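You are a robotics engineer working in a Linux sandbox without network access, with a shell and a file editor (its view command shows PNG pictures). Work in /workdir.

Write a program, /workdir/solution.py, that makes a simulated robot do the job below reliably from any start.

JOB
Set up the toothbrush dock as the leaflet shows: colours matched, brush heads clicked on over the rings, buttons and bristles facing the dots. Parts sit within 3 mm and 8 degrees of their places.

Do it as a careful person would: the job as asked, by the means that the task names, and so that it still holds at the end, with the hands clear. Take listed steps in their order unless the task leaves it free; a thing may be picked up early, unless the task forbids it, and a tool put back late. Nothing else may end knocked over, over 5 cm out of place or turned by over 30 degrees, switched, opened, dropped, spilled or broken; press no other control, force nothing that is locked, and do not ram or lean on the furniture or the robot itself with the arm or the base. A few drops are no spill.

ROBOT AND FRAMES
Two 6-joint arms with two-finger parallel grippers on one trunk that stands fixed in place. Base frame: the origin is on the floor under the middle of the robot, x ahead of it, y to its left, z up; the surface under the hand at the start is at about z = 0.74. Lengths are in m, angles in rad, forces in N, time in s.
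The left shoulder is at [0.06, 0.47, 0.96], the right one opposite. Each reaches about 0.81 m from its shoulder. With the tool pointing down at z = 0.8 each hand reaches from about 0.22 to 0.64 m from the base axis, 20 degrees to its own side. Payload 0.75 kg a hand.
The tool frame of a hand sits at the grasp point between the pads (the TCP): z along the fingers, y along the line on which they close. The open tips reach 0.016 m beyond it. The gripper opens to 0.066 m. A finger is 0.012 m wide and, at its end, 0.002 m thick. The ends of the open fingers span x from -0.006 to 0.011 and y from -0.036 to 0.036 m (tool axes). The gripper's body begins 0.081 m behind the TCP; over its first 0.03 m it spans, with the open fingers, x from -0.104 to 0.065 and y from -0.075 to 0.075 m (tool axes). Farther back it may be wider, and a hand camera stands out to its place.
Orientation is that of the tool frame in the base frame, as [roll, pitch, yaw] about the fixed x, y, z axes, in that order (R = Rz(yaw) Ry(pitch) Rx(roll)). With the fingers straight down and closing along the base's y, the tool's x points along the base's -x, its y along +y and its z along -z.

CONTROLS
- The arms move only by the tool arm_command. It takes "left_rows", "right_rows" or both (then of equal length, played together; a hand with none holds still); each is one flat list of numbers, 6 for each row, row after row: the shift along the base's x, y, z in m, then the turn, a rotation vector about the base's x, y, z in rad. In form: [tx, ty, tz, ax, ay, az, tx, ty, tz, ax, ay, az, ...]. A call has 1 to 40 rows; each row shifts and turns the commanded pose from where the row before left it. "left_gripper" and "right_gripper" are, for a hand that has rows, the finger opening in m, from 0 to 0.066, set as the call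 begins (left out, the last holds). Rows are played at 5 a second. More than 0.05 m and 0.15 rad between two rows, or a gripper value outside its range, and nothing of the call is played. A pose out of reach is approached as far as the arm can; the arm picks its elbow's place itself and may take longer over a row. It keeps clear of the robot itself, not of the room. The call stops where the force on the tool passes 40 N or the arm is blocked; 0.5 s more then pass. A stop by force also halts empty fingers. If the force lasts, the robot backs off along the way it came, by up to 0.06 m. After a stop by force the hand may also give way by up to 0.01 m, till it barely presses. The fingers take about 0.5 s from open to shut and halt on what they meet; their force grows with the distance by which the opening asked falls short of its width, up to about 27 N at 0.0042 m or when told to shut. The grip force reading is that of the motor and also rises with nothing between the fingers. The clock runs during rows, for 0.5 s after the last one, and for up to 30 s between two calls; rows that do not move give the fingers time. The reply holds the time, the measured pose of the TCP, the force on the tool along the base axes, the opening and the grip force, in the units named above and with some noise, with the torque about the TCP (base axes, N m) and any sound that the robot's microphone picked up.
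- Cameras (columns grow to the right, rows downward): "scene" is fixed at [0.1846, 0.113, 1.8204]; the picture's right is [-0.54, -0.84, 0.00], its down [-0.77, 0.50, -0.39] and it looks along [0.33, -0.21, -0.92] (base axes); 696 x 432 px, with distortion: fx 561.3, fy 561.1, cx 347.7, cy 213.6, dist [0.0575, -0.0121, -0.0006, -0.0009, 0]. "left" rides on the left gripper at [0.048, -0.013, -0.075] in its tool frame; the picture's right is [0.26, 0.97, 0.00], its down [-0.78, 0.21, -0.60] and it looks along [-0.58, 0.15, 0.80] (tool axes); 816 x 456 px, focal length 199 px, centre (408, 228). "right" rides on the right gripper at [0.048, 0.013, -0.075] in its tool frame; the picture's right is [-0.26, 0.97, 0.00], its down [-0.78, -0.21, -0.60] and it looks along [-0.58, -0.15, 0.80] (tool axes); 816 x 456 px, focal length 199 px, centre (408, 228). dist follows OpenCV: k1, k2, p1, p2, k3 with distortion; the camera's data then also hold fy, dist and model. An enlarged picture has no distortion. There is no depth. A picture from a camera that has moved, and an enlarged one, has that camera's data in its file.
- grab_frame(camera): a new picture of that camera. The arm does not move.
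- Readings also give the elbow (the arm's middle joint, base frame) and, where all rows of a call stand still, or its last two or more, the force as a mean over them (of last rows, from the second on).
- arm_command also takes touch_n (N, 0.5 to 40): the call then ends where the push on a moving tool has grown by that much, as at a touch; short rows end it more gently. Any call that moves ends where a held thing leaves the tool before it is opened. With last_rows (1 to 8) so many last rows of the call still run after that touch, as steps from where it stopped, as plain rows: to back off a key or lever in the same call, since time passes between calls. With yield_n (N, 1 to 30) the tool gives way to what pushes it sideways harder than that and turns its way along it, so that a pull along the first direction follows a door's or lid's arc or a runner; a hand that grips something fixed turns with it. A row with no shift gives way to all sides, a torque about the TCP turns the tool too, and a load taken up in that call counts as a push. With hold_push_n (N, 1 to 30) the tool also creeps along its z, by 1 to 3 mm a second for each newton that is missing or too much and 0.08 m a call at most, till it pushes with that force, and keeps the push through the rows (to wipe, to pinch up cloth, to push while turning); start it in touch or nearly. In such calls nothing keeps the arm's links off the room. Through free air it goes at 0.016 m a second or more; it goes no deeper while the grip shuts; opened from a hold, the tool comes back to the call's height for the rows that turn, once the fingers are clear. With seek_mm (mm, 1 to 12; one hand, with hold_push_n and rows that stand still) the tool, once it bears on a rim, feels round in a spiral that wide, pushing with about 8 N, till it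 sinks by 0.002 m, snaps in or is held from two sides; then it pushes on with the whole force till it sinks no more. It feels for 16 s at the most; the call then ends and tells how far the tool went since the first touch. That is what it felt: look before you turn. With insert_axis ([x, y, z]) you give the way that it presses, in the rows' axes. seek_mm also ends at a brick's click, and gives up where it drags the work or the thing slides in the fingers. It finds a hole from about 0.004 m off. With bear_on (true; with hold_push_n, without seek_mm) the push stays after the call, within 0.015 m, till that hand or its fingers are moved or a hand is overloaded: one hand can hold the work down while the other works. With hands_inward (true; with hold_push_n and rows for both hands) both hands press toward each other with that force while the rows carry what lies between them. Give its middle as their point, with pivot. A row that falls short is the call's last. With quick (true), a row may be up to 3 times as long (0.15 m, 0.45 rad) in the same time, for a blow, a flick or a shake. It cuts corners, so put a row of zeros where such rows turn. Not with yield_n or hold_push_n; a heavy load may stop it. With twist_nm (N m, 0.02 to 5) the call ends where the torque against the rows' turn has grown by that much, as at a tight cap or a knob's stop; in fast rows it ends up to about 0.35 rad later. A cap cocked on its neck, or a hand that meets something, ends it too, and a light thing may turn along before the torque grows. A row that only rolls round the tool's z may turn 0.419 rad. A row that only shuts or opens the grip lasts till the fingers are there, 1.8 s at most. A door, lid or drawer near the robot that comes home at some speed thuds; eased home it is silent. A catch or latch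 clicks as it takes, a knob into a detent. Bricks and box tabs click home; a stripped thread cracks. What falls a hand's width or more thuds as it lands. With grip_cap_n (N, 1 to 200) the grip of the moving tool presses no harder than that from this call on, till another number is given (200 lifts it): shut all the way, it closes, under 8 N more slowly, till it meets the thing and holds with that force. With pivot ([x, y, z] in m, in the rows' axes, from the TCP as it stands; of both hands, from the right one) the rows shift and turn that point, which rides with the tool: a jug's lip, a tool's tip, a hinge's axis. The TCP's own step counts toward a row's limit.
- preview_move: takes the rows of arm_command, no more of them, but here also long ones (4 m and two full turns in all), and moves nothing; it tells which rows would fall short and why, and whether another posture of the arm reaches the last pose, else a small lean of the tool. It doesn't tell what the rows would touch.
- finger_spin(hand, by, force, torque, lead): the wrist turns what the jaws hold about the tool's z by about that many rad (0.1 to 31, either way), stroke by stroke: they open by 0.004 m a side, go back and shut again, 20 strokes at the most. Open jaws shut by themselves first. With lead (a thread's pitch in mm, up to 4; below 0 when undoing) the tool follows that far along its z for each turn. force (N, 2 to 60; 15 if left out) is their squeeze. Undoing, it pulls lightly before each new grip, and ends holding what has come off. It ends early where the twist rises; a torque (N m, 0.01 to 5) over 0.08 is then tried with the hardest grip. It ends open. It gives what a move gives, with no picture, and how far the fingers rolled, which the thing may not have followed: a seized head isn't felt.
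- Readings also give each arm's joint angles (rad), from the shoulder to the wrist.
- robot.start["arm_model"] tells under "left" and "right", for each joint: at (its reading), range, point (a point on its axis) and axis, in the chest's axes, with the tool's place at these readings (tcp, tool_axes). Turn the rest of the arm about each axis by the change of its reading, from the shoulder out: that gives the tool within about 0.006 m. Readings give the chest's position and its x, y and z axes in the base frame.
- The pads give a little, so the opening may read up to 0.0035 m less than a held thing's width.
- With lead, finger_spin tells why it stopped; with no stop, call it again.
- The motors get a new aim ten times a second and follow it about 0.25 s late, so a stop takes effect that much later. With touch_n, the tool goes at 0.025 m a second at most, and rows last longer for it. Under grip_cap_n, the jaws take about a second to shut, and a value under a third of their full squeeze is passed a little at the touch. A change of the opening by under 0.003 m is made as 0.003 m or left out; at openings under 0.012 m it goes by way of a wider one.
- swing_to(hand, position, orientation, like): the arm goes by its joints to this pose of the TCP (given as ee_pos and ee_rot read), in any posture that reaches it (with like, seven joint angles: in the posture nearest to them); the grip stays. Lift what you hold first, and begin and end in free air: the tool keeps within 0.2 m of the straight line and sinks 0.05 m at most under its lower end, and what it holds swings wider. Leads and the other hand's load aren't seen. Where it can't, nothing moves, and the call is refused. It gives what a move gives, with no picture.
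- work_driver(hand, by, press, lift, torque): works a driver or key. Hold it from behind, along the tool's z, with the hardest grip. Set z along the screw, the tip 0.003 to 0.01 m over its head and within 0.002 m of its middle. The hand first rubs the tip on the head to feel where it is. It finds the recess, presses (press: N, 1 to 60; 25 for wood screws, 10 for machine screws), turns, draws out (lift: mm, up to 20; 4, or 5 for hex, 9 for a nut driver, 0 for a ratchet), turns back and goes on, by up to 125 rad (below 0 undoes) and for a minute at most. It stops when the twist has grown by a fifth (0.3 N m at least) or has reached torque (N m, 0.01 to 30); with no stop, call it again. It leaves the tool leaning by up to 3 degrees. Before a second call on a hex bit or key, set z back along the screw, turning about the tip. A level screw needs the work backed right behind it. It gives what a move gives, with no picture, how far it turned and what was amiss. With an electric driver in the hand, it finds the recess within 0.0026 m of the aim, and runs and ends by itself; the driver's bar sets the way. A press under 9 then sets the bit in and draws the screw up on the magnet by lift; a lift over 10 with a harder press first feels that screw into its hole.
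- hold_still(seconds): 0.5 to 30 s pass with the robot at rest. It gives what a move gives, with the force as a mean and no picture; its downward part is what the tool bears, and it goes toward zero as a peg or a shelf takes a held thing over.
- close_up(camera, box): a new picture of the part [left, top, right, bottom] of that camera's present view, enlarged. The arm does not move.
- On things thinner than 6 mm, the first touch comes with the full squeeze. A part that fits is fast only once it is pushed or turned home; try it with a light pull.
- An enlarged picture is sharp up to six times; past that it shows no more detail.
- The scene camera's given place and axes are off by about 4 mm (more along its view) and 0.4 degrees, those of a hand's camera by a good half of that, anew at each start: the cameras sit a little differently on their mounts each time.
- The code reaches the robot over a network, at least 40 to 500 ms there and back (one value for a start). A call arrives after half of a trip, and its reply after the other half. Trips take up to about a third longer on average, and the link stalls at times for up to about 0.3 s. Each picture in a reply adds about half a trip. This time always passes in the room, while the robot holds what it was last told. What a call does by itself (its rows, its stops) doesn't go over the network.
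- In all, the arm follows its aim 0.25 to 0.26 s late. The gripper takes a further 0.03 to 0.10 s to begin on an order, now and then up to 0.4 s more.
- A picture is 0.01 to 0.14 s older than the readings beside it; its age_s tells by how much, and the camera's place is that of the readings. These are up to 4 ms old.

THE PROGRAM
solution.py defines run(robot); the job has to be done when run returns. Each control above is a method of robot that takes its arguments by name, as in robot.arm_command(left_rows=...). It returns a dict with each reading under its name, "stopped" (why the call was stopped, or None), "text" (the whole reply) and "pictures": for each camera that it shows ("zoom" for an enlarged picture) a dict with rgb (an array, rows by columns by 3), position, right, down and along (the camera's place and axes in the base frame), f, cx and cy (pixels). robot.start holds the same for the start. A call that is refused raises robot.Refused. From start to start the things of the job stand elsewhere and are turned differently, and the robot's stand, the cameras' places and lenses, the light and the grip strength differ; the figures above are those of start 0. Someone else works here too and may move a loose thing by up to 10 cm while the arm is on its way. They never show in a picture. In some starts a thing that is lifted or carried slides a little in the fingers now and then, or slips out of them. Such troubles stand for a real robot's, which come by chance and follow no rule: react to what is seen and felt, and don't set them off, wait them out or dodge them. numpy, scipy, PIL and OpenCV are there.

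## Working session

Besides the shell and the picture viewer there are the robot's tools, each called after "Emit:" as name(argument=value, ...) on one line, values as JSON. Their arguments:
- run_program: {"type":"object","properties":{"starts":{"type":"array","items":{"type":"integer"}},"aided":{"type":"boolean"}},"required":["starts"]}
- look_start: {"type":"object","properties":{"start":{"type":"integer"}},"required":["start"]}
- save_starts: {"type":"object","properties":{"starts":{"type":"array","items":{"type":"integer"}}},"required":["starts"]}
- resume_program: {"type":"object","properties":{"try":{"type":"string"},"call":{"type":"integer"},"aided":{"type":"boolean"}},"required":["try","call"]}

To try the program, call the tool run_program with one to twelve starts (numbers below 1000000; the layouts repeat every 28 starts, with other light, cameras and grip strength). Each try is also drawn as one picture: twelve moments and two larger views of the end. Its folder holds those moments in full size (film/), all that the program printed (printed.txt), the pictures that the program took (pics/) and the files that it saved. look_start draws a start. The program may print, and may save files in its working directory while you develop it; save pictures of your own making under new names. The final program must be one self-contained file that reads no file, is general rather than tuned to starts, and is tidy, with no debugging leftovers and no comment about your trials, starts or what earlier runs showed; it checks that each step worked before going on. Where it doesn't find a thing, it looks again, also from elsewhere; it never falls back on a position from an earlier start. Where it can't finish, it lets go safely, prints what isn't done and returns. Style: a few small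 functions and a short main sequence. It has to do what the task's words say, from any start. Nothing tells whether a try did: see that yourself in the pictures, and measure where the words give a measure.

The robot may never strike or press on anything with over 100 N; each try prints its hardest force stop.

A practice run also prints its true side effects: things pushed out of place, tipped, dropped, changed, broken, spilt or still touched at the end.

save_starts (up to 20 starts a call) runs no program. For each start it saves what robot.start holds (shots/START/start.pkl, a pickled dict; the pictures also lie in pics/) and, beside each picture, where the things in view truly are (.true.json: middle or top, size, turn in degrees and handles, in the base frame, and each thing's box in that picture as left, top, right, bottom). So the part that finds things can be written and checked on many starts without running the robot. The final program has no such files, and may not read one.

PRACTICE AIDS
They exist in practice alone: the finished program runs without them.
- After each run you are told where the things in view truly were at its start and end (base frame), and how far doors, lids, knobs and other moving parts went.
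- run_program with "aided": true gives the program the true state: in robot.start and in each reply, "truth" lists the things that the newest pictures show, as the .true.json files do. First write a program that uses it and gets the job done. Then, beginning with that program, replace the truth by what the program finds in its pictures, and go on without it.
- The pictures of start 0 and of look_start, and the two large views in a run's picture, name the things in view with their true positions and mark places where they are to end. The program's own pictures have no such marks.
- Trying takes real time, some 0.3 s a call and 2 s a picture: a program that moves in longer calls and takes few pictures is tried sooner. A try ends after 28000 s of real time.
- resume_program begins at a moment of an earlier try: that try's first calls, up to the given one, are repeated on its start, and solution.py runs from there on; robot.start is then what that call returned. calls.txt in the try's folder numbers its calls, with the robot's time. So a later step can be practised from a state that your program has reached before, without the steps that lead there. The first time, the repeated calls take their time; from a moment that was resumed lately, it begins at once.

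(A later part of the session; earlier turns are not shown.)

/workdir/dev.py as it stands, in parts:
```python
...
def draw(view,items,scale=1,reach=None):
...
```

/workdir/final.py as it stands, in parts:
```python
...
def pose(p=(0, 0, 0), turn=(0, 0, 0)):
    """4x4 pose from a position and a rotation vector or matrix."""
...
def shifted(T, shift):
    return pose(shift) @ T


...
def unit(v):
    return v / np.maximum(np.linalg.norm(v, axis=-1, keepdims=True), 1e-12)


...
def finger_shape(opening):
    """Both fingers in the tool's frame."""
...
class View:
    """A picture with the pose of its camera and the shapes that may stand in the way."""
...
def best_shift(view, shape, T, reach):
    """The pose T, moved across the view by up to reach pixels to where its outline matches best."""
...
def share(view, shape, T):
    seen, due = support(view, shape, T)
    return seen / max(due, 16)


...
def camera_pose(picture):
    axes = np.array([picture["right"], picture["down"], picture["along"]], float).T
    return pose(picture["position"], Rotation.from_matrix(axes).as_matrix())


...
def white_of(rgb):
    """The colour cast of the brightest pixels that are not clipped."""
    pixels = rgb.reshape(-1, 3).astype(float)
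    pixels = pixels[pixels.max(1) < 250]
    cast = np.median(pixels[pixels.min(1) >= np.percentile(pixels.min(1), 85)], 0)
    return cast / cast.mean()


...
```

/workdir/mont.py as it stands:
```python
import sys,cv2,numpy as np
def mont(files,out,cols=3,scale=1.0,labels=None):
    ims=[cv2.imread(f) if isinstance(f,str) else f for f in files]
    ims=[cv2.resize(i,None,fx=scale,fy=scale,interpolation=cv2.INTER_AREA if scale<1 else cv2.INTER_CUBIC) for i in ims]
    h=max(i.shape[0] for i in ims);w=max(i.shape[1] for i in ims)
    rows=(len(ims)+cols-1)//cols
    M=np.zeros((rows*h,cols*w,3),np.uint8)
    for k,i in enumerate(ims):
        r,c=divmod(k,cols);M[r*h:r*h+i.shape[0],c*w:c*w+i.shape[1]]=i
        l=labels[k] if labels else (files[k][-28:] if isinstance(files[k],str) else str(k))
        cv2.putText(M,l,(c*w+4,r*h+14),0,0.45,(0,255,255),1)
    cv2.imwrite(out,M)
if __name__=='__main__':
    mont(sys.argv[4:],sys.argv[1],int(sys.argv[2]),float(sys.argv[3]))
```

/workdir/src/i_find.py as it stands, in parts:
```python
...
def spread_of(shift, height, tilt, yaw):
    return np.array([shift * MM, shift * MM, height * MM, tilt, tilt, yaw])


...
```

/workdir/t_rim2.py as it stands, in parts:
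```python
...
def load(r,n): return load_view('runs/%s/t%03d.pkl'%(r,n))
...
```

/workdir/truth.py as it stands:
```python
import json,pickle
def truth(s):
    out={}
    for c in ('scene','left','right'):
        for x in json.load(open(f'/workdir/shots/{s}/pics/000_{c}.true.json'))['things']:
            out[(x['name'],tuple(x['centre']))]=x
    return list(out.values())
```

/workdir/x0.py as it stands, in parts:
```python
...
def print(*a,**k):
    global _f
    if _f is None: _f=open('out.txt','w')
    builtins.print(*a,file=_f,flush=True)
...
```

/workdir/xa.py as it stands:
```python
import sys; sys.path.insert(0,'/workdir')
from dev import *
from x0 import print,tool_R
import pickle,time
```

```bash
cd /workdir && cat src/c_parts.py src/d_view.py
```

```text
# ---------------------------------------------------------------- the parts

TINTS = {"teal": (-0.5, 0.27), "pink": (0.27, -0.06), "blue": (-0.17, 0.48), "yellow": (0.12, -0.85),
         "green": (-0.2, -0.18), "orange": (0.36, -0.62), "sky": (-0.45, 0.45)}
TINTS = {name: np.array(value) for name, value in TINTS.items()}
SOCKETS = {"teal": -86, "pink": -42, "blue": 2, "yellow": 46}
STANDS = {"handle": (18, 16, 11, 12), "head": (1, 1, 1, 14)}
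DOCK_FLOOR, TRAY_FLOOR = 22 * MM, 5 * MM
NECK_GRIPS = [(40, 9, 6.5, range(0, 360, 15), 0)]


def dock_shape():
    s = Shape()
    s.rim("light", (19.1, 148, 44, 20.4), end=1, step=4)
    s.rim("light", (4.3, 148, 44, 20.4), end=-1, step=4)
    s.body(None, [(4, 148, 44, 20.4), (19, 148, 44, 20.4), (21.5, 145, 41, 18)])
    for colour, x in SOCKETS.items():
        s.rim(colour, (22, 6), (x, -26), step=1.2)
        s.mark(colour, circle(2, 22, 3, (x, -26)), circle(14, 22, 4, (x, -26)))
        s.rim("dark", (40.8, 13.5, 11.5, 8.1), (x, 6))
        s.rim("light", (41.4, 17.1, 15.1, 11.6), (x, 6))
        s.body(None, [(22, 17.1, 15.1, 11.6), (41, 17.1, 15.1, 11.6)], (x, 6))
    for at, top, inner, outer in (((-126, 6), 35.7, 10.4, 13.8), ((110, 0), 29.5, 25.5, 28.9)):
        s.rim("dark", (top - 0.7, inner), at)
        s.rim("light", (top, outer), at)
        s.body(None, [(22, outer), (top - 0.5, outer)], at)
    return s


def handle_shape(colour, ringed=False):
    s, face = Shape(), pose(turn=(np.pi / 2, 0, 0))
    s.body(colour, [(0, 12.83, 10.87, 7.9), (118, 12.88, 10.93, 8)])
    s.body(colour, [(119.5, 9.88), (125, 8.76)], step=1)
    s.body("any", [(134.5, 1.85), (148, 1.85)], step=0.7)
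    s.rim(colour, (1.3, 12.83, 10.87, 7.9), end=-1)
    s.rim("any", (118, 12.88, 10.93, 8))
    s.rim("light", (11.3, 5.6, 25.25, 5.59), (0, 78.2), frame=face)
    s.rim("dark", (12, 4), (0, 94.4), frame=face, step=1.2)
    if ringed:
        s.body(colour, [(125.4, 8.75), (132.5, 8.75)], step=0.8)
        s.rim("any", (132.5, 8.75), step=0.9)
        s.rim("any", (132.3, 5.3), step=0.9)
    else:
        s.body("any", [(125, 5), (132.3, 5)], step=0.7)
        s.rim("any", (125, 8.76), step=1.3)
        s.rim("any", (125, 5), end=-1, step=1)
        s.rim("any", (132.3, 5), step=1)
    s.mark(colour, circle(7, 20, 2) + circle(7, 45, 3) + circle(7, 112, 3) + [(0, 0, 8), (0, 0, 120)],
           circle(26, 60, 4) + [(0, 0, -20), (0, 0, 150)])
    return s


def ring_shape(colour):
    s = Shape()
    s.body(colour, [(0.4, 8.75), (7.5, 8.75)], step=0.8)
    s.rim(colour, (0.4, 8.75), end=-1, step=0.8)
    s.rim(colour, (7.5, 8.75), end=1, step=0.8)
    s.rim("any", (7.3, 5.3), step=1)
    s.mark(colour, circle(7, 5), circle(18, 4))
    return s


def head_shape():
    s, tufts, at = Shape(), (4, 4.66, 1), (0, -6.8)
    s.body("any", [(0, 6.92), (16, 6.98), (26, 6.32), (36, 3.73), (58, 3.03)], step=1)
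    s.rim("any", (0, 6.92), end=-1, step=0.7)
    s.body("any", [(59, 5.4, 2.4, 2), (78.5, 4.87, 2.5, 1.5), (80, 4, 1.3, 1.2)], step=1)
    s.rim("any", (80, 4, 1.3, 1.2), end=1, step=0.8)
    s.body("sky", [(60.2, *tufts), (78.1, *tufts)], at, step=1)
    s.rim("sky", (60.2, *tufts), at, end=-1, step=0.7)
    s.rim("sky", (78.1, *tufts), at, end=1, step=0.7)
    s.mark("sky", [(0, -6, z) for z in (62, 69, 75)], circle(18, 69, 4) + [(0, -6, 45)])
    return s


def timer_shape():
    s = Shape()
    for low, high in ((0.5, 10), (69.8, 79.5)):
        s.body("orange", [(low, 10), (high, 10)], step=1)
        s.rim("orange", (low, 10), end=-1, step=1)
        s.rim("orange", (high, 10), end=1, step=1)
    s.body(None, [(10, 8.5), (69.8, 8.5)])
    s.mark("orange", circle(5, 5, 3) + circle(5, 75, 3) + [(0, 0, 17), (0, 0, 23)],
           circle(22, 5, 3) + circle(22, 75, 3) + [(0, 0, 57), (0, 0, 63)])
    return s


def beaker_shape():
    s = Shape()
    s.body("green", [(0, 25), (82, 25)])
    s.rim("green", (0, 25), end=-1)
    s.rim("green", (82, 25), end=1)
    s.rim("any", (82, 22.2), end=1)
    s.mark("green", circle(19, 6) + circle(19, 76), circle(40, 6) + circle(40, 76))
    return s


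def tray_shape():
    s = Shape()
    s.rim("dark", (10.8, 104.8, 129.8, 12), end=1, step=5)
    s.rim("dark", (0, 105, 130, 12), end=-1, step=5)
    s.rim("dark", (9.8, 101, 126, 8), step=7)
    s.rim("light", (5, 101, 126, 8), step=7)
    for at, a, b in (((103, 0), 2, 130), ((-103, 0), 2, 130), ((0, 128), 105, 2), ((0, -128), 105, 2)):
        s.body(None, [(0, a, b, 1), (10.5, a, b, 1)], at)
    border = np.array([(x, y, 0) for x in (-1, -0.4, 0.4, 1) for y in (-1, -0.4, 0.4, 1) if max(abs(x), abs(y)) == 1])
    s.mark("shade", border * [95, 120, 0], border * [117, 142, 0])
    return s


def stand_shape(a, b, r, height):
    s = Shape()
    s.body(None, [(0, a, b, r), (height, a, b, r)])
    return s


def brushes_shape():
    """The room that the four finished brushes take up on the dock."""
    s = Shape()
    for x in SOCKETS.values():
        s.body(None, [(22, 13), (146, 13)], (x, 6))
        s.body(None, [(146, 9), (235, 9)], (x, 6))
    return s


def finger_shape(opening):
    """Both fingers in the tool's frame."""
    s = Shape()
    for side in (-1, 1):
        def place(points):
            return [(x, side * (opening / MM / 2 + out), z) for x, out, z in points]
        s.line("dark", *place([(-1.9, 0, 15.5), (-20.9, 5, -40)]), (-1, 0, 0), step=1.5)
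        s.line("dark", *place([(-1.9, 0, 15.5), (8.1, 0, 15.5)]), (0, 0, 1), step=0.7)
        s.line("dark", *place([(8.1, 1, 15.5), (17.3, 21, -30)]), (1, side, 0), step=1.5)
        s.hull(place([(x, out, 15.5) for x in (-1.9, 8.1) for out in (0, 1.5)]
                     + [(-25, 6.5, -54), (-25, 25, -54), (-20, 23, -36), (19, 5, -38), (19, 23, -36)]))
        s.hull(place([(x, out, z) for x, z in ((19, -38), (26, -46), (26, -56), (18, -82), (-18, -82), (-25, -54))
                      for out in (6, 26)]))
    return s


FINGER_BALLS = np.array([(x, out, z, r) for xs, out, z, r in (
    ((-1, 3, 7), 1, 14.5, 1), ((-2.5, 3, 7.5), 2.3, 8, 2.2), ((-4.5, 2, 7.5), 4.5, 0, 3.5), ((-6, 1, 8), 7.5, -10, 5),
    ((-8, 8.5), 10.5, -22, 7), ((-11, 10), 14, -36, 9), ((-14, 1, 16), 16, -51, 10), ((-7, 7), 17, -66, 11))
    for x in xs]) * MM
BODY_BALLS = np.array([(x, y, -87, 17) for x in (-10, 10) for y in range(-63, 64, 21)]
                      + [(0, 0, -118, 36), (0, 0, -155, 40), (0, 0, -200, 45), (-50, 0, -115, 30), (-80, 0, -110, 35),
                         (48, 13, -87, 20), (48, -13, -87, 20)]) * MM


def hand_balls(opening):
    """Spheres (x, y, z, radius) that fill the gripper."""
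    finger = FINGER_BALLS + [0, opening / 2, 0, 0]
    return np.r_[finger, finger * [1, -1, 1, 1], BODY_BALLS]


def standing(turns, span=2 * np.pi):
    return [upright(0 * UP, span * k / turns) for k in range(turns)]


def lying(radius, rolls=(0,), turns=36):
    return [T @ pose(UP * radius * MM, (np.pi / 2, 0, 0)) @ pose(turn=UP * roll * DEG) for T in standing(turns) for roll in rolls]


class Thing:
    """Something on the table, with the stances in which it may rest.

    Its pose T is None while unknown, and follows what carries it."""

    def __init__(self, name, shape, stances=(), keyed=False):
        self.name, self.shape, self.stances, self.keyed = name, shape, stances, keyed
        self.kind, self.carrier, self.place = name.split()[-1], None, None

    @property
    def T(self):
        if self.carrier is None:
            return self.place
        return None if self.carrier.T is None else self.carrier.T @ self.place

    def put(self, T, carrier=None):
        self.carrier, self.place = carrier, T if carrier is None else inv(carrier.T) @ T


class Part(Thing):
    """A thing to be seated. grips lists for the fingers: height, width and depth (mm), turns about its axis (degrees), cost."""

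    def __init__(self, name, shape, stances, grips, squeeze=200, keyed=False):
        super().__init__(name, shape, stances, keyed)
        self.grips, self.squeeze, self.failed = grips, squeeze, []


class Seat:
    """A place on a base for one of some parts, reached by an insertion of this depth that gets tight at entry."""

    def __init__(self, name, base, at, depth, parts, entry=None):
        self.name, self.base, self.at, self.depth, self.parts = name, base, pose(np.array(at) * MM), depth * MM, parts
        self.entry, self.part = (entry or depth) * MM, None

    @property
    def T(self):
        return self.at if self.base is None else self.base.T @ self.at

    def fill(self, part, T):
        """From now on the part moves with the base; a ring becomes part of its handle's shape."""
        self.part = part
        part.put(T, self.base)
        if part.kind == "ring":
            self.base.shape = handle_shape(part.name.split()[0], ringed=True)
            part.put(None)


def leaflet_steps(dock):
    """The seats, grouped by the leaflet's steps."""
    any_turn, once = range(0, 360, 15), standing(1)
    handle_grips = [(z, width, 9.5, turns, cost) for width, turns in ((26, (90, 270)), (22, (0, 180)))
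                    for z, cost in ((106, 2.5), (90, 0.5), (76, 0), (58, 0.5))]
    bristles_aside = 4 * np.cos(np.radians(any_turn)) ** 8
    head_grips = [(12, 14, depth, any_turn, cost + bristles_aside) for depth, cost in ((6.5, 0), (3.5, 3))]
    handles = {c: Part(c + " handle", handle_shape(c), once + lying(11), handle_grips, keyed=True) for c in SOCKETS}
    rings = {c: Part(c + " ring", ring_shape(c), once + lying(8.75, turns=4), [(4, 17.5, 3.5, any_turn, 0)]) for c in SOCKETS}
    heads = [Part("head", head_shape(), standing(8) + lying(7, (90, 270)), head_grips, keyed=True) for _ in SOCKETS]
    beaker = Part("beaker", beaker_shape(), once + lying(25), [(z, 50, 9.5, any_turn, 0) for z in (68, 50)], squeeze=10)
    timer = Part("timer", timer_shape(), once + lying(10), [(74, 20, 7.5, any_turn, 0)])
    return [[Seat(c + " handle", dock, (x, 6, 22), 20, [handles[c]]) for c, x in SOCKETS.items()],
            [Seat(c + " ring", handles[c], (0, 0, 125), 24, [rings[c]], entry=8.5) for c in SOCKETS],
            [Seat(c + " brush head", handles[c], (0, 0, 133), 16, heads) for c in SOCKETS],
            [Seat("beaker", dock, (110, 0, 22), 8, [beaker]), Seat("timer", dock, (-126, 6, 22), 14, [timer])]]


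# ---------------------------------------------------------------- pictures

FAINT = 0.05


def tint(rgb):
    """Colour without its brightness: red against green, and blue against both."""
    r, g, b = np.moveaxis(np.log(np.asarray(rgb, np.float32) + 12), -1, 0)
    return np.stack([(r - g) * 0.707, (b - (r + g) / 2) * 0.816], -1)


def sample(image, uv):
    """Values of an image at an array (rows x columns x 2) of pixel places."""
    uv = uv.astype(np.float32)
    return cv2.remap(image, uv[..., 0], uv[..., 1], cv2.INTER_LINEAR, borderMode=cv2.BORDER_REPLICATE)


class View:
    """A picture with the pose of its camera and the shapes that may stand in the way."""

    def __init__(self, picture, T, white=(1, 1, 1), blockers=()):
        self.rgb = picture["rgb"].astype(np.float32) / np.float32(white)
        self.f = np.array([picture["f"], picture.get("fy", picture["f"])])
        self.centre = np.array([picture["cx"], picture["cy"]]) - 0.5
        if "dist" in picture:
            K = np.array([[self.f[0], 0, self.centre[0]], [0, self.f[1], self.centre[1]], [0, 0, 1]])
            self.rgb = cv2.undistort(self.rgb, K, np.array(picture["dist"], float))
        self.size = np.array(self.rgb.shape[1::-1])
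        self.T, self.blockers = T, list(blockers)
        self.soft = cv2.GaussianBlur(self.rgb, (0, 0), 0.8)
        self.tint, self.planes = tint(self.soft), {}

    @property
    def eye(self):
        return self.T[:3, 3]

    def project(self, P):
        q = apply(inv(self.T), P)
        return q[..., :2] / np.maximum(q[..., 2:], 1e-3) * self.f + self.centre

    def ray(self, uv):
        q = (np.asarray(uv, float) - self.centre) / self.f
        return unit(np.concatenate([q, np.ones(q.shape[:-1] + (1,))], -1)) @ self.T[:3, :3].T

    def at_height(self, uv, z):
        d = self.ray(uv)
        return self.eye + d * ((z - self.eye[2]) / np.minimum(d[..., 2:], -1e-3))

    def shows(self, P, border=3, skip=None):
        uv = self.project(P)
        seen = ((uv > border) & (uv < self.size - 1 - border)).all(-1)
        for shape, T in self.blockers:
            if shape is not skip:
                seen &= ~shape.hides(apply(inv(T), self.eye), apply(inv(T), P), 0.8 * MM)
        return seen

    def plane(self, kind):
        """An image that is high where the picture looks like this kind."""
        if kind not in self.planes:
            if kind == "any":
                value = np.log(self.soft + 12)
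            elif kind in ("light", "dark"):
                value = np.log(self.soft.mean(2) + 12) * (-1.5 if kind == "dark" else 1.5)
            elif kind == "shade":
                level = np.log(self.soft.mean(2) + 12)
                value = np.clip((np.percentile(level[:len(level) // 2], 60) - level) / 0.5, 0, 0.9)
            else:
                hue = unit(TINTS[kind])
                along, across = self.tint @ hue, np.abs(self.tint @ [-hue[1], hue[0]])
                value = np.clip((along - 1.6 * across) / norm(TINTS[kind]), 0, 0.9)
            self.planes[kind] = value.astype(np.float32)
        return self.planes[kind]

    def outline(self, shape, T):
        """The edges of a shape at pose T that this picture should show, with pixels and normals."""
        kinds, P, along, out = shape.edges(apply(inv(T), self.eye))
        W = apply(T, P)
        uv = self.project(W)
        tangent = unit(self.project(apply(T, P + 0.1 * MM * along)) - uv)
        normal = tangent @ np.array([[0, 1], [-1, 0]])
        normal *= np.sign((normal * (self.project(apply(T, P + 0.1 * MM * out)) - uv)).sum(1))[:, None]
        keep = self.shows(W, skip=shape)
        return kinds[keep], P[keep], uv[keep], normal[keep]

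    def contrast(self, kinds, uv, normal, width):
        """How well each place (edges x trials x 2) looks like its edge."""
        score = np.zeros(uv.shape[:2], np.float32)
        for kind in set(kinds):
            rows = kinds == kind
            off = normal[rows, None] * width
            step, change = (sample(self.plane(k), uv[rows] - off) - sample(self.plane(k), uv[rows] + off) for k in (kind, "any"))
            score[rows] = norm(change) if kind == "any" else step + (kind in TINTS) * np.clip(step, 0, 0.05) * 8 * norm(change)
        return score

    def seek_edges(self, kinds, uv, normal, reach):
        """For each edge point, how far along its normal the picture has that edge, and whether it does."""
        s = np.arange(-reach - 4, reach + 4.1, 0.5)
        places = uv[:, None] + normal[:, None] * s[:, None]
        score = self.contrast(kinds, places, normal, 1.5)
        rows = np.arange(len(uv))
        best = (np.minimum(score, 0.5 + 0.1 * score) * np.exp(-0.5 * (s / reach) ** 2) * (np.abs(s) <= reach)).argmax(1)
        best = np.clip(best, 8, len(s) - 9)
        side = normal[:, None, ::-1] * [1, -1]
        profile = sum(sample(self.rgb, places + k * side) for k in (-1, 0, 1))
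        colour = unit(profile[rows, best + 5] - profile[rows, best - 5])
        slope = gaussian_filter1d((profile * colour[:, None]).sum(2), 1.8, axis=1, order=1)
        near = best[:, None] + np.arange(-5, 6)
        peak = near[rows, slope[rows[:, None], near].argmax(1)]
        a, b, c = (slope[rows, peak + k] for k in (-1, 0, 1))
        sub = np.clip(0.5 * (a - c) / np.minimum(a - 2 * b + c, -1e-6), -1, 1)
        return s[peak] + 0.5 * sub, (score[rows, best] > FAINT) & (np.abs(peak - best) < 5)


def best_shift(view, shape, T, reach):
    """The pose T, moved across the view by up to reach pixels to where its outline matches best."""
    kinds, P, uv, normal = view.outline(shape, T)
    if len(P) < 8:
        return T
    every = slice(None, None, 1 + len(P) // 160)
    step = max(1.5, reach / 24)
    grid = np.stack(np.meshgrid(*[np.arange(-reach, reach + 0.1, step)] * 2), -1).reshape(-1, 2)
    middle = apply(T, P.mean(0))
    nearness = norm(middle - view.eye) / norm(apply(T, P[every]) - view.eye)
    score = view.contrast(kinds[every], uv[every, None] + grid * nearness[:, None, None], normal[every], max(2.0, step))
    weight = np.array([1.0 if k in TINTS else 0.4 for k in kinds[every]])
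    score = weight @ np.clip(score, -0.1, 0.5) / weight.sum() * (1 - 0.15 * (norm(grid) / reach) ** 2)
    ray = view.ray(view.project(middle) + grid[score.argmax()])
    return shifted(T, view.eye + ray * norm(middle - view.eye) - middle)


def fit(view, shape, T, spread, reach, prior=None):
    """Refine the pose T of a shape on its edges in a view.

    spread is how far (m, rad; base axes) it may differ from prior."""
    prior = T if prior is None else prior
    stiff = 1 / np.asarray(spread, float)
    for r in reach:
        kinds, P, uv, normal = view.outline(shape, T)
        if len(P) < 8:
            break
        miss, ok = view.seek_edges(kinds, uv, normal, r)
        slopes = [((view.project(apply(moved(T, d), P)) - uv) * normal).sum(1) for d in np.eye(6) * 1e-5]
        J, miss = np.array(slopes).T[ok] / 1e-5, miss[ok]
        step = np.zeros(6)
        for scale in np.geomspace(r, max(0.4, r / 5), 6):
            w = 0.5 / (1 + ((miss - J @ step) / scale) ** 2) ** 2
            step = np.linalg.solve((J.T * w) @ J + np.diag(stiff ** 2), (J.T * w) @ miss + stiff ** 2 * gap(T, prior))
        T = moved(T, step)
    return T


def support(view, shape, T):
    """How many edge points of a shape the picture shows where they belong, and how many it should show."""
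    kinds, _, uv, normal = view.outline(shape, T)
    if len(uv) == 0:
        return np.zeros(2, int)
    miss, ok = view.seek_edges(kinds, uv, normal, 2)
    return np.array([(ok & (np.abs(miss) < 1)).sum(), len(uv)])


def share(view, shape, T):
    seen, due = support(view, shape, T)
    return seen / max(due, 16)


def colour_score(view, shape, T, free=1):
    """How well the colours match the marks of a shape, up to 0.9. free masks out what is known to be something else."""
    planes = {kind: view.plane(kind) * free for kind in shape.tints}
    return sum(weight * sample(planes[kind], view.project(apply(T, p))[None, None])[0, 0] for kind, p, weight in shape.marks) / len(planes)


def proposals(view, shape, stances, free, count):
    """The scores and poses on the table, near the camera, at which the colours of a wide view suit a shape best."""
    cell, levels = 3 * MM, {}
    xs, ys = (view.eye[i] + np.arange(-130, 131) * cell for i in (0, 1))
    grid = np.stack(np.meshgrid(xs, ys, 0, indexing="ij"), -1)[:, :, 0]

    def level(kind, z):
        if (kind, z) not in levels:
            levels[kind, z] = sample(view.plane(kind) * free, view.project(grid + UP * (TABLE + (z + 1) * cell)))
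        return levels[kind, z]

    scores = np.zeros((len(stances),) + grid.shape[:2], np.float32)
    for score, stance in zip(scores, stances):
        for kind, p, weight in shape.marks:
            x, y, z = np.rint(apply(stance, p) / cell).astype(int)
            score += weight * np.roll(level(kind, z), (-x, -y), (0, 1))
    best = scores.max(0) / len(shape.tints)
    best[(norm(grid[..., :2] - view.eye[:2]) > 0.33) | (grid[..., 0] > 0.8) | (grid[..., 0] < 0.18)] = 0
    for _ in range(count):
        i, j = np.unravel_index(best.argmax(), best.shape)
        yield best[i, j], shifted(stances[scores[:, i, j].argmax()], grid[i, j] + UP * TABLE)
        best[norm(grid - grid[i, j]) < 0.03] = 0
```

```bash
cd /workdir && grep -h "^mount" runs/03[134]_start*/out.txt | paste - - | cut -c1-200; ls -d runs/03[134]_start* | tr '\n' ' '; grep -E "^calib" runs/034_start39/out.txt | tail -3; sed -n 320,332p runs/034_start39/calls.txt | cut -c1-260
```

```text
mount left 0.9492753623188406 [ 1.   1.8 -2.9 -0.   0.  -0. ]	mount right 0.6764705882352942 [-0.3 -0.3 -1.2 -0.  -0.   0. ]
mount right 0.6296296296296297 [ 0.2 -0.2 -0.4 -0.  -0.  -0. ]	mount right 0.6642335766423357 [ 0.3  0.4 -1.3  0.  -0.  -0. ]
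mount right 0.6544117647058824 [ 0.6  0.2 -1.2 -0.  -0.  -0. ]	mount right 0.6397058823529411 [ 0.3 -0.2 -1.3 -0.  -0.  -0. ]
mount right 0.6423357664233577 [ 0.3 -0.1 -1.3 -0.  -0.   0. ]	mount right 0.6240601503759399 [ 0.1 -0.2 -0.2 -0.  -0.  -0. ]
mount left 0.9769230769230769 [-2.8 -1.6  2.2 -0.   0.   0. ]	mount right 0.8071428571428572 [ 1.9  1.2 -3.8  0.  -0.  -0. ]
mount left 0.8702290076335878 [-2.7 -2.   2.1  0.  -0.  -0. ]	mount right 0.9541984732824428 [-1.6  3.1  1.6 -0.  -0.   0. ]
mount left 0.8731343283582089 [-2.7 -2.8  0.1 -0.   0.  -0. ]	mount right 0.7421875 [ 0.9  2.   3.  -0.  -0.   0. ]
mount left 0.8705035971223022 [-0.8  1.5 -3.2  0.  -0.  -0. ]	mount right 0.9692307692307692 [-3.6  2.3  2.1 -0.   0.   0. ]
mount left 0.9285714285714286 [-0.4  0.4 -3.8 -0.   0.   0. ]	mount right 0.9777777777777777 [-1.9  0.1 -0.9 -0.   0.  -0. ]
mount left 0.946969696969697 [-3.   1.9  0.5  0.  -0.  -0. ]	mount right 0.6911764705882353 [ 0.4 -1.4 -1.6 -0.  -0.   0. ]
mount right 0.6544117647058824 [ 1.6 -0.4 -1.5  0.  -0.   0. ]	mount right 0.6764705882352942 [ 1.4  1.  -1.3  0.  -0.   0. ]
mount right 0.6470588235294118 [ 2.   0.  -1.1 -0.  -0.  -0. ]	mount right 0.6838235294117647 [ 0.9 -1.4 -1.6 -0.  -0.   0. ]
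mount right 0.6888888888888889 [ 1.5 -0.4 -1.1 -0.  -0.   0. ]	mount right 0.6470588235294118 [ 1.6  0.5 -1.5  0.  -0.   0. ]
mount left 0.9844961240310077 [-3.6  0.9  2.3  0.   0.   0. ]	mount right 0.9849624060150376 [-1.  -0.8 -0.6 -0.   0.  -0. ]
mount left 0.9629629629629629 [ 1.5  0.8 -0.9 -0.   0.   0. ]	mount right 0.8455882352941176 [-1.   0.8 -2.2 -0.  -0.   0. ]
mount left 0.9044117647058824 [-1.  -0.1 -1.1 -0.  -0.  -0. ]	mount right 0.717391304347826 [-3.1 -0.4 -1.3 -0.   0.   0. ]
mount left 0.7372262773722628 [-0.2 -3.  -1.6 -0.   0.   0. ]	mount right 0.7352941176470589 [-0.7 -1.2 -2.3 -0.   0.   0. ]
mount left 0.8153846153846154 [ 2.7 -1.2  0.9  0.  -0.  -0. ]	mount right 0.9774436090225563 [-5.  -1.2  0.1 -0.  -0.   0. ]
mount left 0.9925925925925926 [ 0.4  2.1 -0.9  0.   0.  -0. ]	mount right 0.5923076923076923 [-2.8  1.6  2.4 -0.   0.   0. ]
mount right 0.6423357664233577 [-0.8 -0.9 -1.8 -0.   0.   0. ]	mount right 0.6423357664233577 [ 0.2 -0.7 -2.  -0.  -0.   0. ]
mount right 0.5734265734265734 [ 2.6  2.1 -4.6 -0.  -0.  -0. ]	mount right 0.635036496350365 [-0.7 -0.1 -2.  -0.   0.  -0. ]
mount right 0.5877862595419847 [-3.1 -2.   1.5 -0.  -0.   0. ]	mount right 0.5923076923076923 [-2.3 -2.3  2.4 -0.  -0.   0. ]
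mount left 0.7101449275362319 [-0.1  1.  -2.7  0.   0.  -0. ]	mount right 0.6917293233082706 [-0.1 -1.4 -1.1 -0.   0.   0. ]
mount right 0.6917293233082706 [ 1.  -0.9 -1.1 -0.  -0.   0. ]	mount right 0.706766917293233 [ 1.3  0.5 -1.1  0.  -0.   0. ]
mount left 0.8740740740740741 [ 0.5  2.3 -2.   0.  -0.  -0. ]	mount right 0.9104477611940298 [-0.1  1.7  0.2  0.   0.  -0. ]
mount left 0.8592592592592593 [ 2.2  2.4 -1.5  0.  -0.  -0. ]	mount right 0.9850746268656716 [ 1.8  0.1 -1.1  0.   0.   0. ]
mount left 0.8455284552845529 [-1.5 -0.8  5.5 -0.   0.   0. ]	mount right 0.7062937062937062 [-0.8  1.7 -4.8 -0.   0.   0. ]
mount left 0.8106060606060606 [-1.9 -2.2  0.6  0.  -0.  -0. ]	mount right 0.6397058823529411 [-0.9 -0.  -1.7 -0.   0.   0. ]
mount right 0.6176470588235294 [-0.1 -0.1 -1.9 -0.  -0.  -0. ]	mount right 0.6397058823529411 [ 0.   0.1 -1.9 -0.  -0.  -0. ]
mount right 0.6323529411764706 [ 0.2  0.3 -1.9 -0.  -0.  -0. ]	mount right 0.6397058823529411 [-0.1 -0.1 -1.9 -0.  -0.   0. ]
mount right 0.5882352941176471 [-0.1 -0.1 -1.9 -0.  -0.  -0. ]	mount right 0.6119402985074627 [-0.3 -0.5 -0.9 -0.  -0.   0. ]
runs/031_start36 runs/031_start44 runs/031_start45 runs/031_start49 runs/031_start51 runs/031_start56 runs/033_start30 runs/033_start32 runs/033_start34 runs/033_start37 runs/033_start38 runs/033_start40 runs/034_start39 runs/034_start41 runs/034_start42 runs/034_start43 runs/034_start46 runs/034_start54 calib miss 2.132519786629002
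calib miss 2.262651484957686
calib miss 2.348193761014578
320 608.2 s arm_command
321 608.4 s close_up
322 608.9 s grab_frame
323 611.2 s arm_command
324 611.4 s close_up
325 613.1 s arm_command
326 613.3 s close_up
327 614.4 s arm_command
328 615.4 s arm_command
329 616.3 s arm_command
330 617.2 s arm_command
331 618.1 s arm_command
332 627.1 s arm_command
```

```bash
cd /workdir && for d in runs/03[134]_start*; do echo $d $(grep "^mount right" $d/out.txt | awk '{printf "%.2f ", $3}'); done; ls runs/034_start39/pics | head -8; cat runs/034_start39/pics/002*.json | head -c 600; cat off.py; cat fake.py | head -40; cat t_f4.py | head -40
```

```text
runs/031_start36 0.68 0.63 0.66 0.65 0.64 0.64 0.62
runs/031_start44 0.81
runs/031_start45 0.95
runs/031_start49 0.74
runs/031_start51 0.97
runs/031_start56 0.98
runs/033_start30 0.69 0.65 0.68 0.65 0.68 0.69 0.65
runs/033_start32 0.98
runs/033_start34 0.85
runs/033_start37 0.72
runs/033_start38 0.74
runs/033_start40 0.98
runs/034_start39 0.59 0.64 0.64 0.57 0.64 0.59 0.59
runs/034_start41 0.69 0.69 0.71
runs/034_start42 0.91
runs/034_start43 0.99
runs/034_start46 0.71
runs/034_start54 0.64 0.62 0.64 0.63 0.64 0.59 0.61
000_left.json
000_left.png
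000_right.json
000_right.png
000_scene.json
000_scene.png
001_zoom.json
001_zoom.png
{"position": [0.2845, -0.2434, 1.1572], "right": [0.2551, 0.9669, -0.0088], "down": [0.7791, -0.2001, 0.5942], "along": [0.5727, -0.1584, -0.8043], "f": 590.1, "cx": 376.9, "cy": 278.3, "age_s": 0.032}import sys
exec(open('/workdir/xa.py').read().replace("from x0 import print,tool_R","")); load_src(globals()); exec(open('/workdir/xb.py').read())
track=_track
def note(*a): pass
from truth import truth
class R0: pass
def set_truth(w,things):
    heads=sorted([t for t in things if t['name']=='brush head'],key=lambda t:-t['centre'][1])
    def P(t,h):
        if t['tilt']>45: return pose(t['centre'],about(2,t['yaw']*DEG)@about(1,np.pi/2))@pose((0,0,-h/2))
        T=upright([*t['centre'][:2],t['foot_top_z'][0]],t['yaw']*DEG); return T
    for t in things:
        n=t['name']
        if n=='toothbrush dock': w.dock.put(P(t,0))
        for p in w.parts:
            if p.name in (n.replace('toothbrush ','').replace('marker ',''),n.split()[-1]) and p.name!='head': p.put(P(t,max(t['size'])))
    K=lambda k:[p for p in w.parts if p.kind==k]
    for p,t in zip(K('head'),heads): p.put(P(t,0)@pose((0,.002,0)))
    H=K('handle'); w.trays[0].put(upright([*np.mean([h.T[:2,3] for h in H],0),TABLE],yaw_of(H[0].T))@pose((0,-.04,0)))
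    H=K('head'); w.trays[1].put(upright([*np.mean([h.T[:2,3] for h in H],0),TABLE],yaw_of(H[0].T))@pose((0,-.005,0)))
    w.surveying=False
def fake_world(s):
    r=R0(); r.start=pickle.load(open(f'/workdir/shots/{s}/start.pkl','rb')); w=World(r); set_truth(w,truth(s)); return w
from t_parts import *
import t_parts
def tv(p,r,h):
    Tt=pose(r[h+'_ee_pos'],Rotation.from_euler('xyz',r[h+'_ee_rot']).as_matrix())
    return View(p,inv(Tt)@cam_pose(p))
par=dict(a0=-2.5,ay0=0.,a1=-17,ay1=5.,c0=7.5,cy0=1.,c1=17,cy1=19,tz=15.5,b0=7.5)
def make(p):
    s=Shape()
    for sg in (-1,1):
        y=lambda d:sg*(33+d)
        s.line('dark',(p['a0'],y(p['ay0']),p['tz']),(p['a1'],y(p['ay1']),-40),(-1,0,0),step=1.5)
        s.line('dark',(p['a0'],y(p['ay0']),p['tz']),(p['b0'],y(p['ay0']),p['tz']),(0,0,1),step=.7)
        s.line('dark',(p['c0'],y(p['cy0']),p['tz']),(p['c1'],y(p['cy1']),-30),(1,sg,0),step=1.5)
    return s
obs=[]
for st in range(28):
    d=pickle.load(open(f'shots/{st}/start.pkl','rb'))
    for h in ('left','right'):
        v=tv(d['pictures'][h],d,h); T,_=best_shift(v,make(par),np.eye(4),8); obs.append([[v],pose(apply(T,(0,0,.01))-[0,0,.01])])
for k in range(3):
    par=bundle(vars(t_parts),make,par,['ay0','a1','ay1','c0','c1','cy1'],obs,4,wide=4,spread=(.002,)*3+(.001,)*3)
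    E=np.array([gap(np.eye(4),T) for v,T in obs])*1e3; print(E[::2].mean(0),E[1::2].mean(0),E.std(0))
    for o in obs: o[1]=pose(o[1][:3,3])
print([round(fit(o[0],make(par),o[1],(.002,)*3+(.001,)*3,reach=(2,))[1],2) for o in obs])
print(E[-2:])
mont([draw(v[0],[(make(par),T)],2)[200:800,450:1200] for v,T in obs[-2:]],'v/a.png',2)
```

```bash
cd /workdir && cat > t_mount.py <<'E'
exec(open('off.py').read())
import json,glob
def pic(f):
    p=json.load(open(f+'.json')); p['rgb']=cv2.imread(f+'.png')[...,::-1]; return p
d=pickle.load(open('shots/0/start.pkl','rb'))
def given(h):
    Tt=pose(d[h+'_ee_pos'],Rotation.from_euler('xyz',d[h+'_ee_rot']).as_matrix()); return inv(Tt)@camera_pose(d['pictures'][h])
def mview(run,h):
    return View(pic(f'runs/{run}/pics/00{1+(h=="right")}_zoom'),given(h),white_of(pic(f'runs/{run}/pics/000_{h}')['rgb']))
if __name__=='__main__':
    ims=[]
    for run in ('034_start39','034_start54','033_start30','034_start46','034_start43','031_start36'):
        v=mview(run,'right'); f=finger_shape(.066); f.solids=[]; I=np.eye(4)
        T=fit(v,f,best_shift(v,f,I,60),spread_of(4,4,1e-4,1e-4),COARSE,I); print(run,share(v,f,T),gap(I,T)*1e3)
        cv2.imwrite(f'v/m{len(ims)}.png',draw(v,[(f,T)])); ims.append(f'v/m{len(ims)}.png')
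    os.system('python3 mont.py v/a.png 2 1 '+' '.join(ims))
E
python3 t_mount.py
```

```text
034_start39 0.6030534351145038 [ 3.1  2.8 -2.4  0.   0.  -0. ]
034_start54 0.6691176470588235 [ 1.  -0.2  2.2  0.   0.  -0. ]
033_start30 0.7058823529411765 [ 0.1  0.4  1.7  0.  -0.  -0. ]
034_start46 0.6928571428571428 [-0.4  2.5  4.   0.   0.  -0. ]
034_start43 0.9402985074626866 [-1.9  1.4  1.2  0.  -0.  -0. ]
031_start36 0.656934306569343 [-0.2  1.3  1.6  0.  -0.  -0. ]
```

View /workdir/v/a.png

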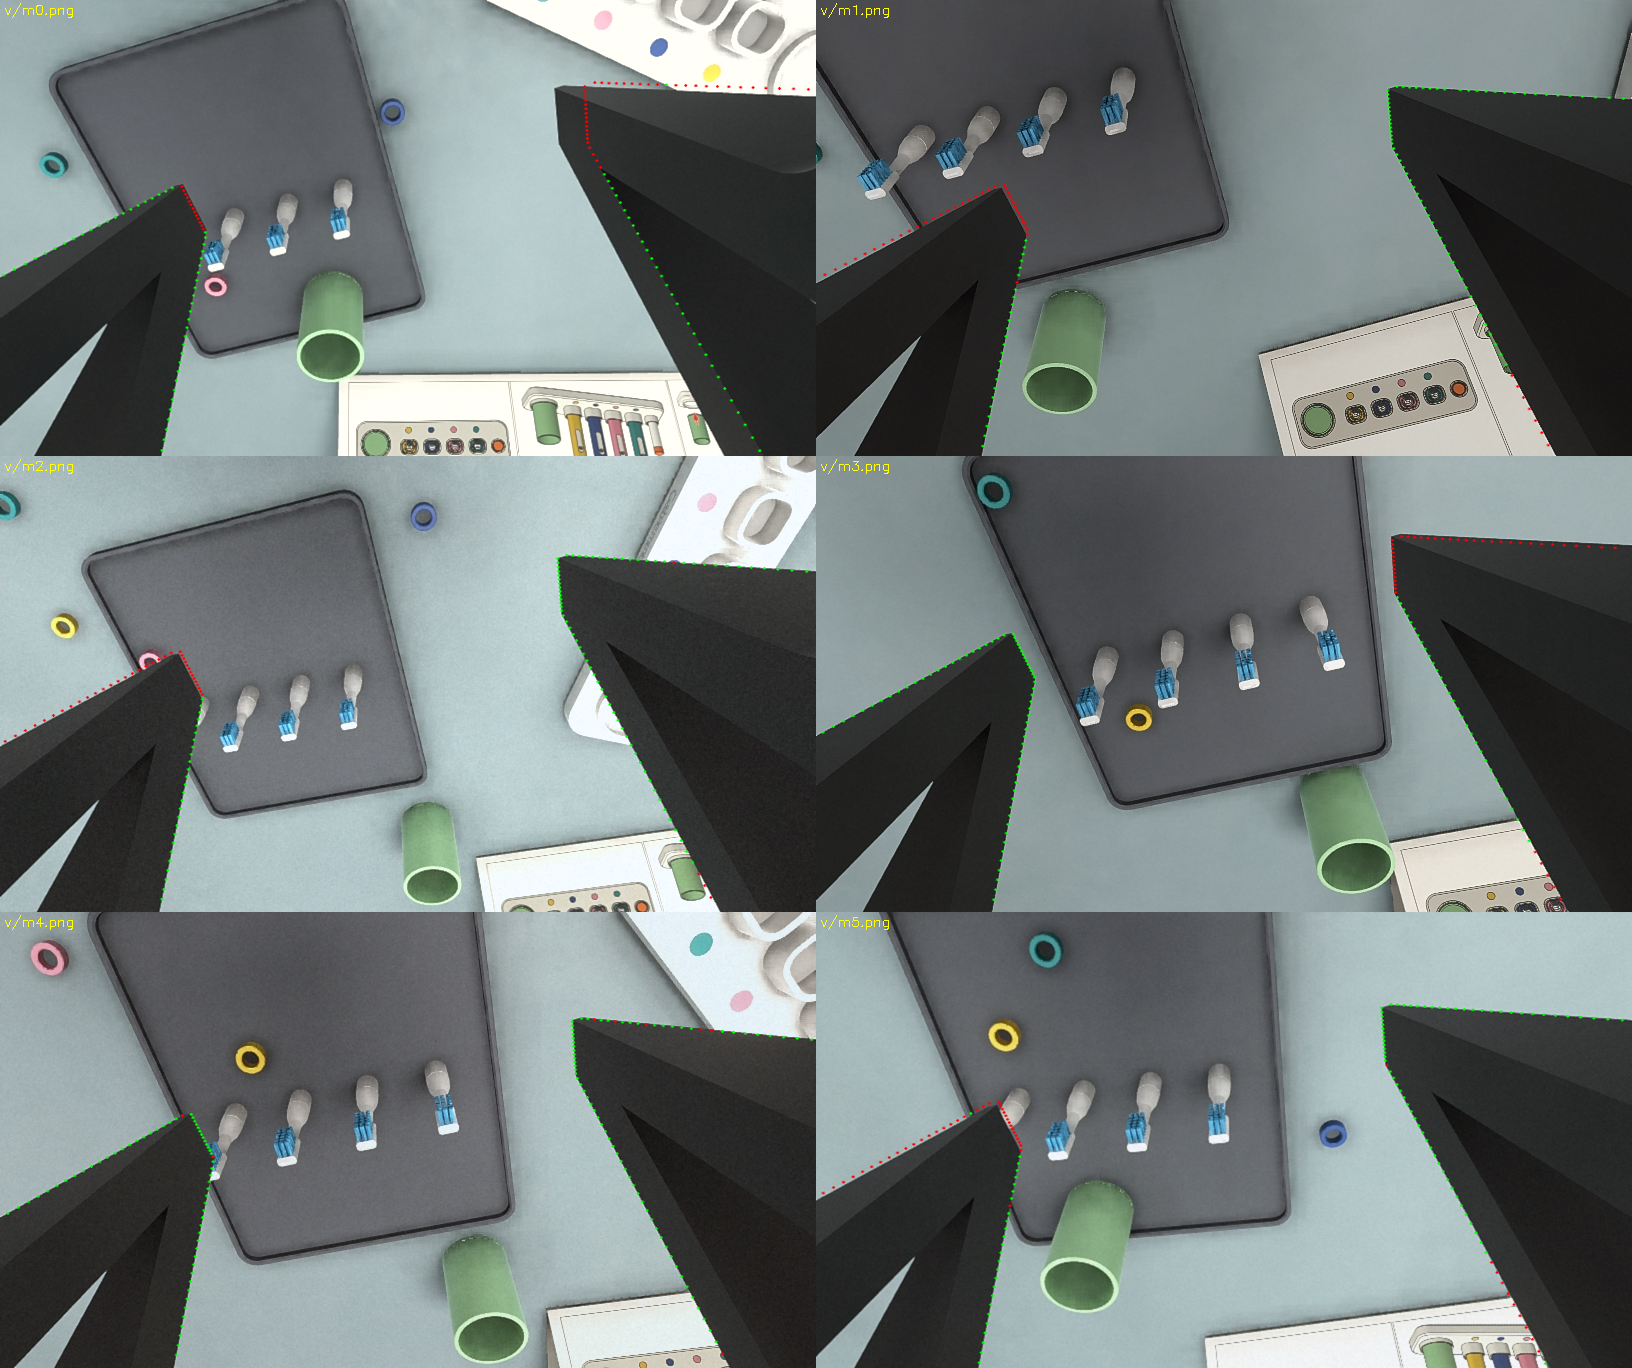

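```bash
cd /workdir && cat > t_mount2.py <<'E'
__name__='x'
exec(open('t_mount.py').read())
runs=[os.path.basename(d) for d in sorted(glob.glob('runs/03[134]_start*'))]
I=np.eye(4); f=finger_shape(.066); f.solids=[]
for h in ('left','right'):
  A=[]
  for run in runs:
    v=mview(run,h); o=[]
    ray=unit(np.array([0,0,.01])-v.eye)
    for rot in (1e-4,0.002,0.005):
        c=[fit(v,f,best_shift(v,f,shifted(I,ray*d*MM),60),spread_of(4,4,rot,rot),(18,)+COARSE,I) for d in (-6,-3,0,3,6)]
        s=[share(v,f,T) for T in c]; T=c[np.argmax(s)]; o.append('%.2f(%.2f) %s'%(max(s),min(s),gap(I,T)*1e3))
    A.append(gap(I,T)*1e3)
    print(run,h[0],o[0][:32],'|',o[1],'|',o[2])
  print(np.mean(A,0),np.std(A,0))
E
python3 t_mount2.py
```

```text
031_start36 l 0.94(0.56) [-0.6  0.9  3.2  0.   | 0.99(0.56) [-0.6  0.9  3.1  0.9  0.3 -0.2] | 1.00(0.60) [-0.6  0.9  3.   2.6  0.9  0.8]
031_start44 l 0.87(0.44) [ 3.1 -1.6 -2.5  0.   | 0.98(0.52) [ 3.2 -1.6 -2.5  0.7 -0.3 -1.6] | 0.98(0.33) [ 3.2 -1.6 -2.5  0.3 -1.4 -2.5]
031_start45 l 0.85(0.66) [ 2.9 -1.9 -2.1 -0.   | 0.94(0.68) [ 2.9 -1.9 -2.3 -0.7 -0.4  1.5] | 0.94(0.62) [ 2.9 -1.9 -2.3 -0.9 -0.7  2.1]
031_start49 l 0.95(0.56) [ 2.9 -2.3 -0.1  0.   | 0.93(0.46) [ 2.9 -2.3 -0.1  0.6  0.7 -0.2] | 0.95(0.65) [ 2.9 -2.3 -0.1  1.2  2.3  0.1]
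031_start51 l 0.98(0.61) [ 0.4  0.9  3.2 -0.   | 0.98(0.60) [ 0.4  0.9  3.2 -0.5 -0.2  0.1] | 0.98(0.53) [ 0.3  0.8  3.2 -1.8 -0.9 -0.7]
031_start56 l 0.91(0.60) [ 0.6 -0.6  3.6  0.   | 0.97(0.60) [ 0.6 -0.6  3.5  1.2  0.1 -0.5] | 0.99(0.68) [ 0.7 -0.6  3.4  3.1 -0.2  0.3]
033_start30 l 0.98(0.98) [ 3.6  0.9 -0.6 -0.   | 0.98(0.98) [ 3.6  0.9 -0.6 -0.6 -0.5  0.3] | 0.98(0.98) [ 3.6  0.9 -0.5 -1.3 -1.4 -0.2]
033_start32 l 1.00(1.00) [ 3.3  0.8 -2.3 -0.   | 1.00(1.00) [ 3.3  0.8 -2.3 -0.5  0.3 -0.2] | 1.00(0.45) [ 3.3  0.8 -2.2 -2.3  1.1 -1.2]
033_start34 l 0.94(0.57) [-1.5  0.9  0.8  0.   | 1.00(0.56) [-1.5  0.9  0.7  0.5  0.3 -1. ] | 1.00(0.42) [-1.5  0.9  0.7  0.3  1.2 -1.6]
033_start37 l 0.92(0.92) [ 1.8 -0.2  1.1 -0.   | 0.92(0.47) [ 1.8 -0.2  1.1  0.1  0.   0.5] | 0.93(0.66) [ 1.8 -0.2  1.1  0.9  0.5  1.2]
033_start38 l 0.77(0.76) [ 0.5 -3.1  1.5  0.   | 0.95(0.95) [ 0.6 -3.1  1.4  1.2 -0.5 -1.8] | 0.98(0.98) [ 0.6 -3.1  1.4  2.1 -2.6 -2.2]
033_start40 l 0.95(0.51) [-1.6 -0.9 -0.5 -0.   | 0.97(0.52) [-1.6 -0.8 -0.5 -0.7 -0.4  1.3] | 0.98(0.45) [-1.6 -0.8 -0.5  0.  -2.8  2.4]
034_start39 l 0.87(0.60) [-0.3  1.   1.2 -0.   | 0.99(0.59) [-0.3  1.   1.  -1.4  0.2  1.2] | 0.99(0.54) [-0.3  1.   1.  -3.3  1.   0.8]
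034_start41 l 0.83(0.56) [-0.2  0.5  2.6 -0.   | 0.99(0.57) [-0.2  0.5  2.3 -1.6  0.3  1.5] | 0.99(0.52) [-0.2  0.5  2.3 -2.5  2.   1.7]
034_start42 l 0.98(0.55) [-0.5  2.2  2.2 -0.   | 0.99(0.56) [-0.6  2.3  2.1 -0.4 -0.3  0.2] | 0.99(0.60) [-0.6  2.3  2.2 -0.7 -0.8  0. ]
034_start43 l 0.93(0.59) [-1.4  1.4  1.4 -0.   | 0.99(0.59) [-1.4  1.4  1.3 -0.6 -0.1  1.3] | 0.99(0.59) [-1.4  1.5  1.3 -0.2  0.4  2.3]
034_start46 l 0.89(0.44) [ 2.2 -1.1 -5.6  0.   | 0.89(0.56) [ 2.2 -1.1 -5.6  0.2  0.4  0.1] | 0.90(0.56) [ 2.2 -1.1 -5.6  0.6  2.   0.6]
034_start54 l 0.81(0.52) [ 1.5 -2.3 -0.7 -0.   | 0.80(0.50) [ 1.6 -2.3 -0.5 -0.7 -0.1  2. ] | 0.95(0.51) [ 1.6 -2.2 -0.5  1.2  0.2  5.4]
[ 0.9 -0.2  0.3 -0.   0.   0.5] [1.7 1.5 2.3 1.7 1.5 1.9]
031_start36 r 0.66(0.53) [-0.2  1.3  1.6  0.   | 0.99(0.54) [-0.2  1.2  0.9  2.7 -0.4 -4. ] | 0.99(0.53) [-0.2  1.2  0.9  3.3 -2.2 -5.5]
031_start44 r 0.97(0.59) [-3.   1.9  3.6 -0.   | 0.99(0.58) [-3.   1.9  3.6 -0.5 -0.3  0.6] | 1.00(0.46) [-3.   1.9  3.5 -0.9 -1.2  0.6]
031_start45 r 0.84(0.84) [ 0.9  3.4 -1.6  0.   | 1.00(1.00) [ 1.   3.3 -1.5  0.6 -0.2 -1.8] | 1.00(1.00) [ 1.   3.3 -1.5 -0.  -0.1 -2.9]
031_start49 r 0.63(0.63) [-1.3  2.2 -2.4  0.   | 0.95(0.65) [-1.4  2.1 -3.1  2.7 -0.2 -3.5] | 0.99(0.59) [-1.4  2.1 -3.1  3.1 -1.8 -6. ]
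031_start51 r 0.83(0.40) [ 4.   2.6 -2.1  0.   | 0.95(0.94) [ 4.   2.6 -2.   0.9  0.3 -1.9] | 0.99(0.45) [ 4.1  2.5 -2.   0.8  1.8 -3. ]
031_start56 r 0.99(0.52) [ 2.3  1.7  0.9  0.   | 1.00(0.49) [ 2.3  1.7  0.8  0.5  0.2 -0.6] | 1.00(0.57) [ 2.3  1.7  0.8  0.9  1.3 -0.8]
033_start30 r 0.71(0.58) [ 0.1  0.4  1.7  0.   | 0.99(0.59) [ 0.1  0.3  1.2  1.9 -0.5 -3.1] | 0.99(0.57) [ 0.1  0.3  1.2  2.1 -2.2 -4.2]
033_start32 r 0.98(0.48) [ 1.5 -0.7  0.4 -0.   | 0.98(0.51) [ 1.5 -0.7  0.4 -0.1  0.5  0.1] | 0.99(0.56) [ 1.5 -0.7  0.4 -0.2  2.6 -0.1]
033_start34 r 0.82(0.59) [ 0.3  0.9  2.1  0.   | 0.97(0.59) [ 0.3  0.8  2.2  0.7 -0.1 -1.6] | 0.96(0.63) [ 0.4  0.8  2.2  0.5  0.5 -2.5]
033_start37 r 0.74(0.58) [ 2.1  0.3  1.4  0.   | 0.94(0.62) [ 2.   0.2  0.9  1.9 -0.2 -3.1] | 0.99(0.64) [ 2.1  0.2  0.9  1.6  1.2 -4.7]
033_start38 r 0.70(0.58) [ 0.2 -1.2  2.4  0.   | 0.88(0.60) [ 0.2 -1.3  1.9  2.1 -0.1 -2.6] | 0.99(0.59) [ 0.2 -1.3  1.9  3.2  1.7 -3.8]
033_start40 r 0.91(0.91) [ 3.9 -0.6  0.4  0.   | 0.98(0.98) [ 3.9 -0.6  0.4  0.7 -0.3 -0.8] | 0.98(0.98) [ 3.9 -0.6  0.4  1.5 -0.7 -0.7]
034_start39 r 0.68(0.60) [ 0.6  0.   5.5  0.   | 0.89(0.60) [ 0.6 -0.   4.8  3.  -0.6 -3.8] | 0.99(0.65) [ 0.6 -0.1  4.8  3.2  0.8 -5.9]
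034_start41 r 0.68(0.58) [ 0.9 -1.   1.2  0.   | 1.00(0.57) [ 0.8 -1.   0.7  2.4 -0.2 -3. ] | 1.00(0.58) [ 0.8 -1.   0.7  3.7  0.  -3.3]
034_start42 r 0.84(0.60) [ 0.2  1.9 -0.2 -0.   | 0.98(0.58) [ 0.3  1.9 -0.   0.1 -0.2 -1.3] | 0.99(0.53) [ 0.3  1.8 -0.1 -1.1 -0.6 -2.4]
034_start43 r 0.94(0.58) [-1.9  1.4  1.2  0.   | 0.99(0.57) [-1.9  1.4  1.2  0.1 -0.2 -1.1] | 0.98(0.60) [-1.9  1.3  1.2 -1.1 -0.3 -2.3]
034_start46 r 0.73(0.60) [-0.3  2.5  4.8  0.   | 0.98(0.60) [-0.3  2.4  4.3  2.1 -0.4 -3.3] | 1.00(0.63) [-0.3  2.4  4.3  2.   0.2 -4.7]
034_start54 r 0.67(0.59) [ 1.  -0.2  2.2  0.   | 0.86(0.60) [ 1.  -0.2  1.6  2.7 -0.3 -3.3] | 1.00(0.53) [ 1.  -0.3  1.5  4.   1.9 -4.8]
[ 0.6  0.9  1.   1.5  0.2 -3.2] [1.7 1.3 1.9 1.7 1.4 1.9]
```

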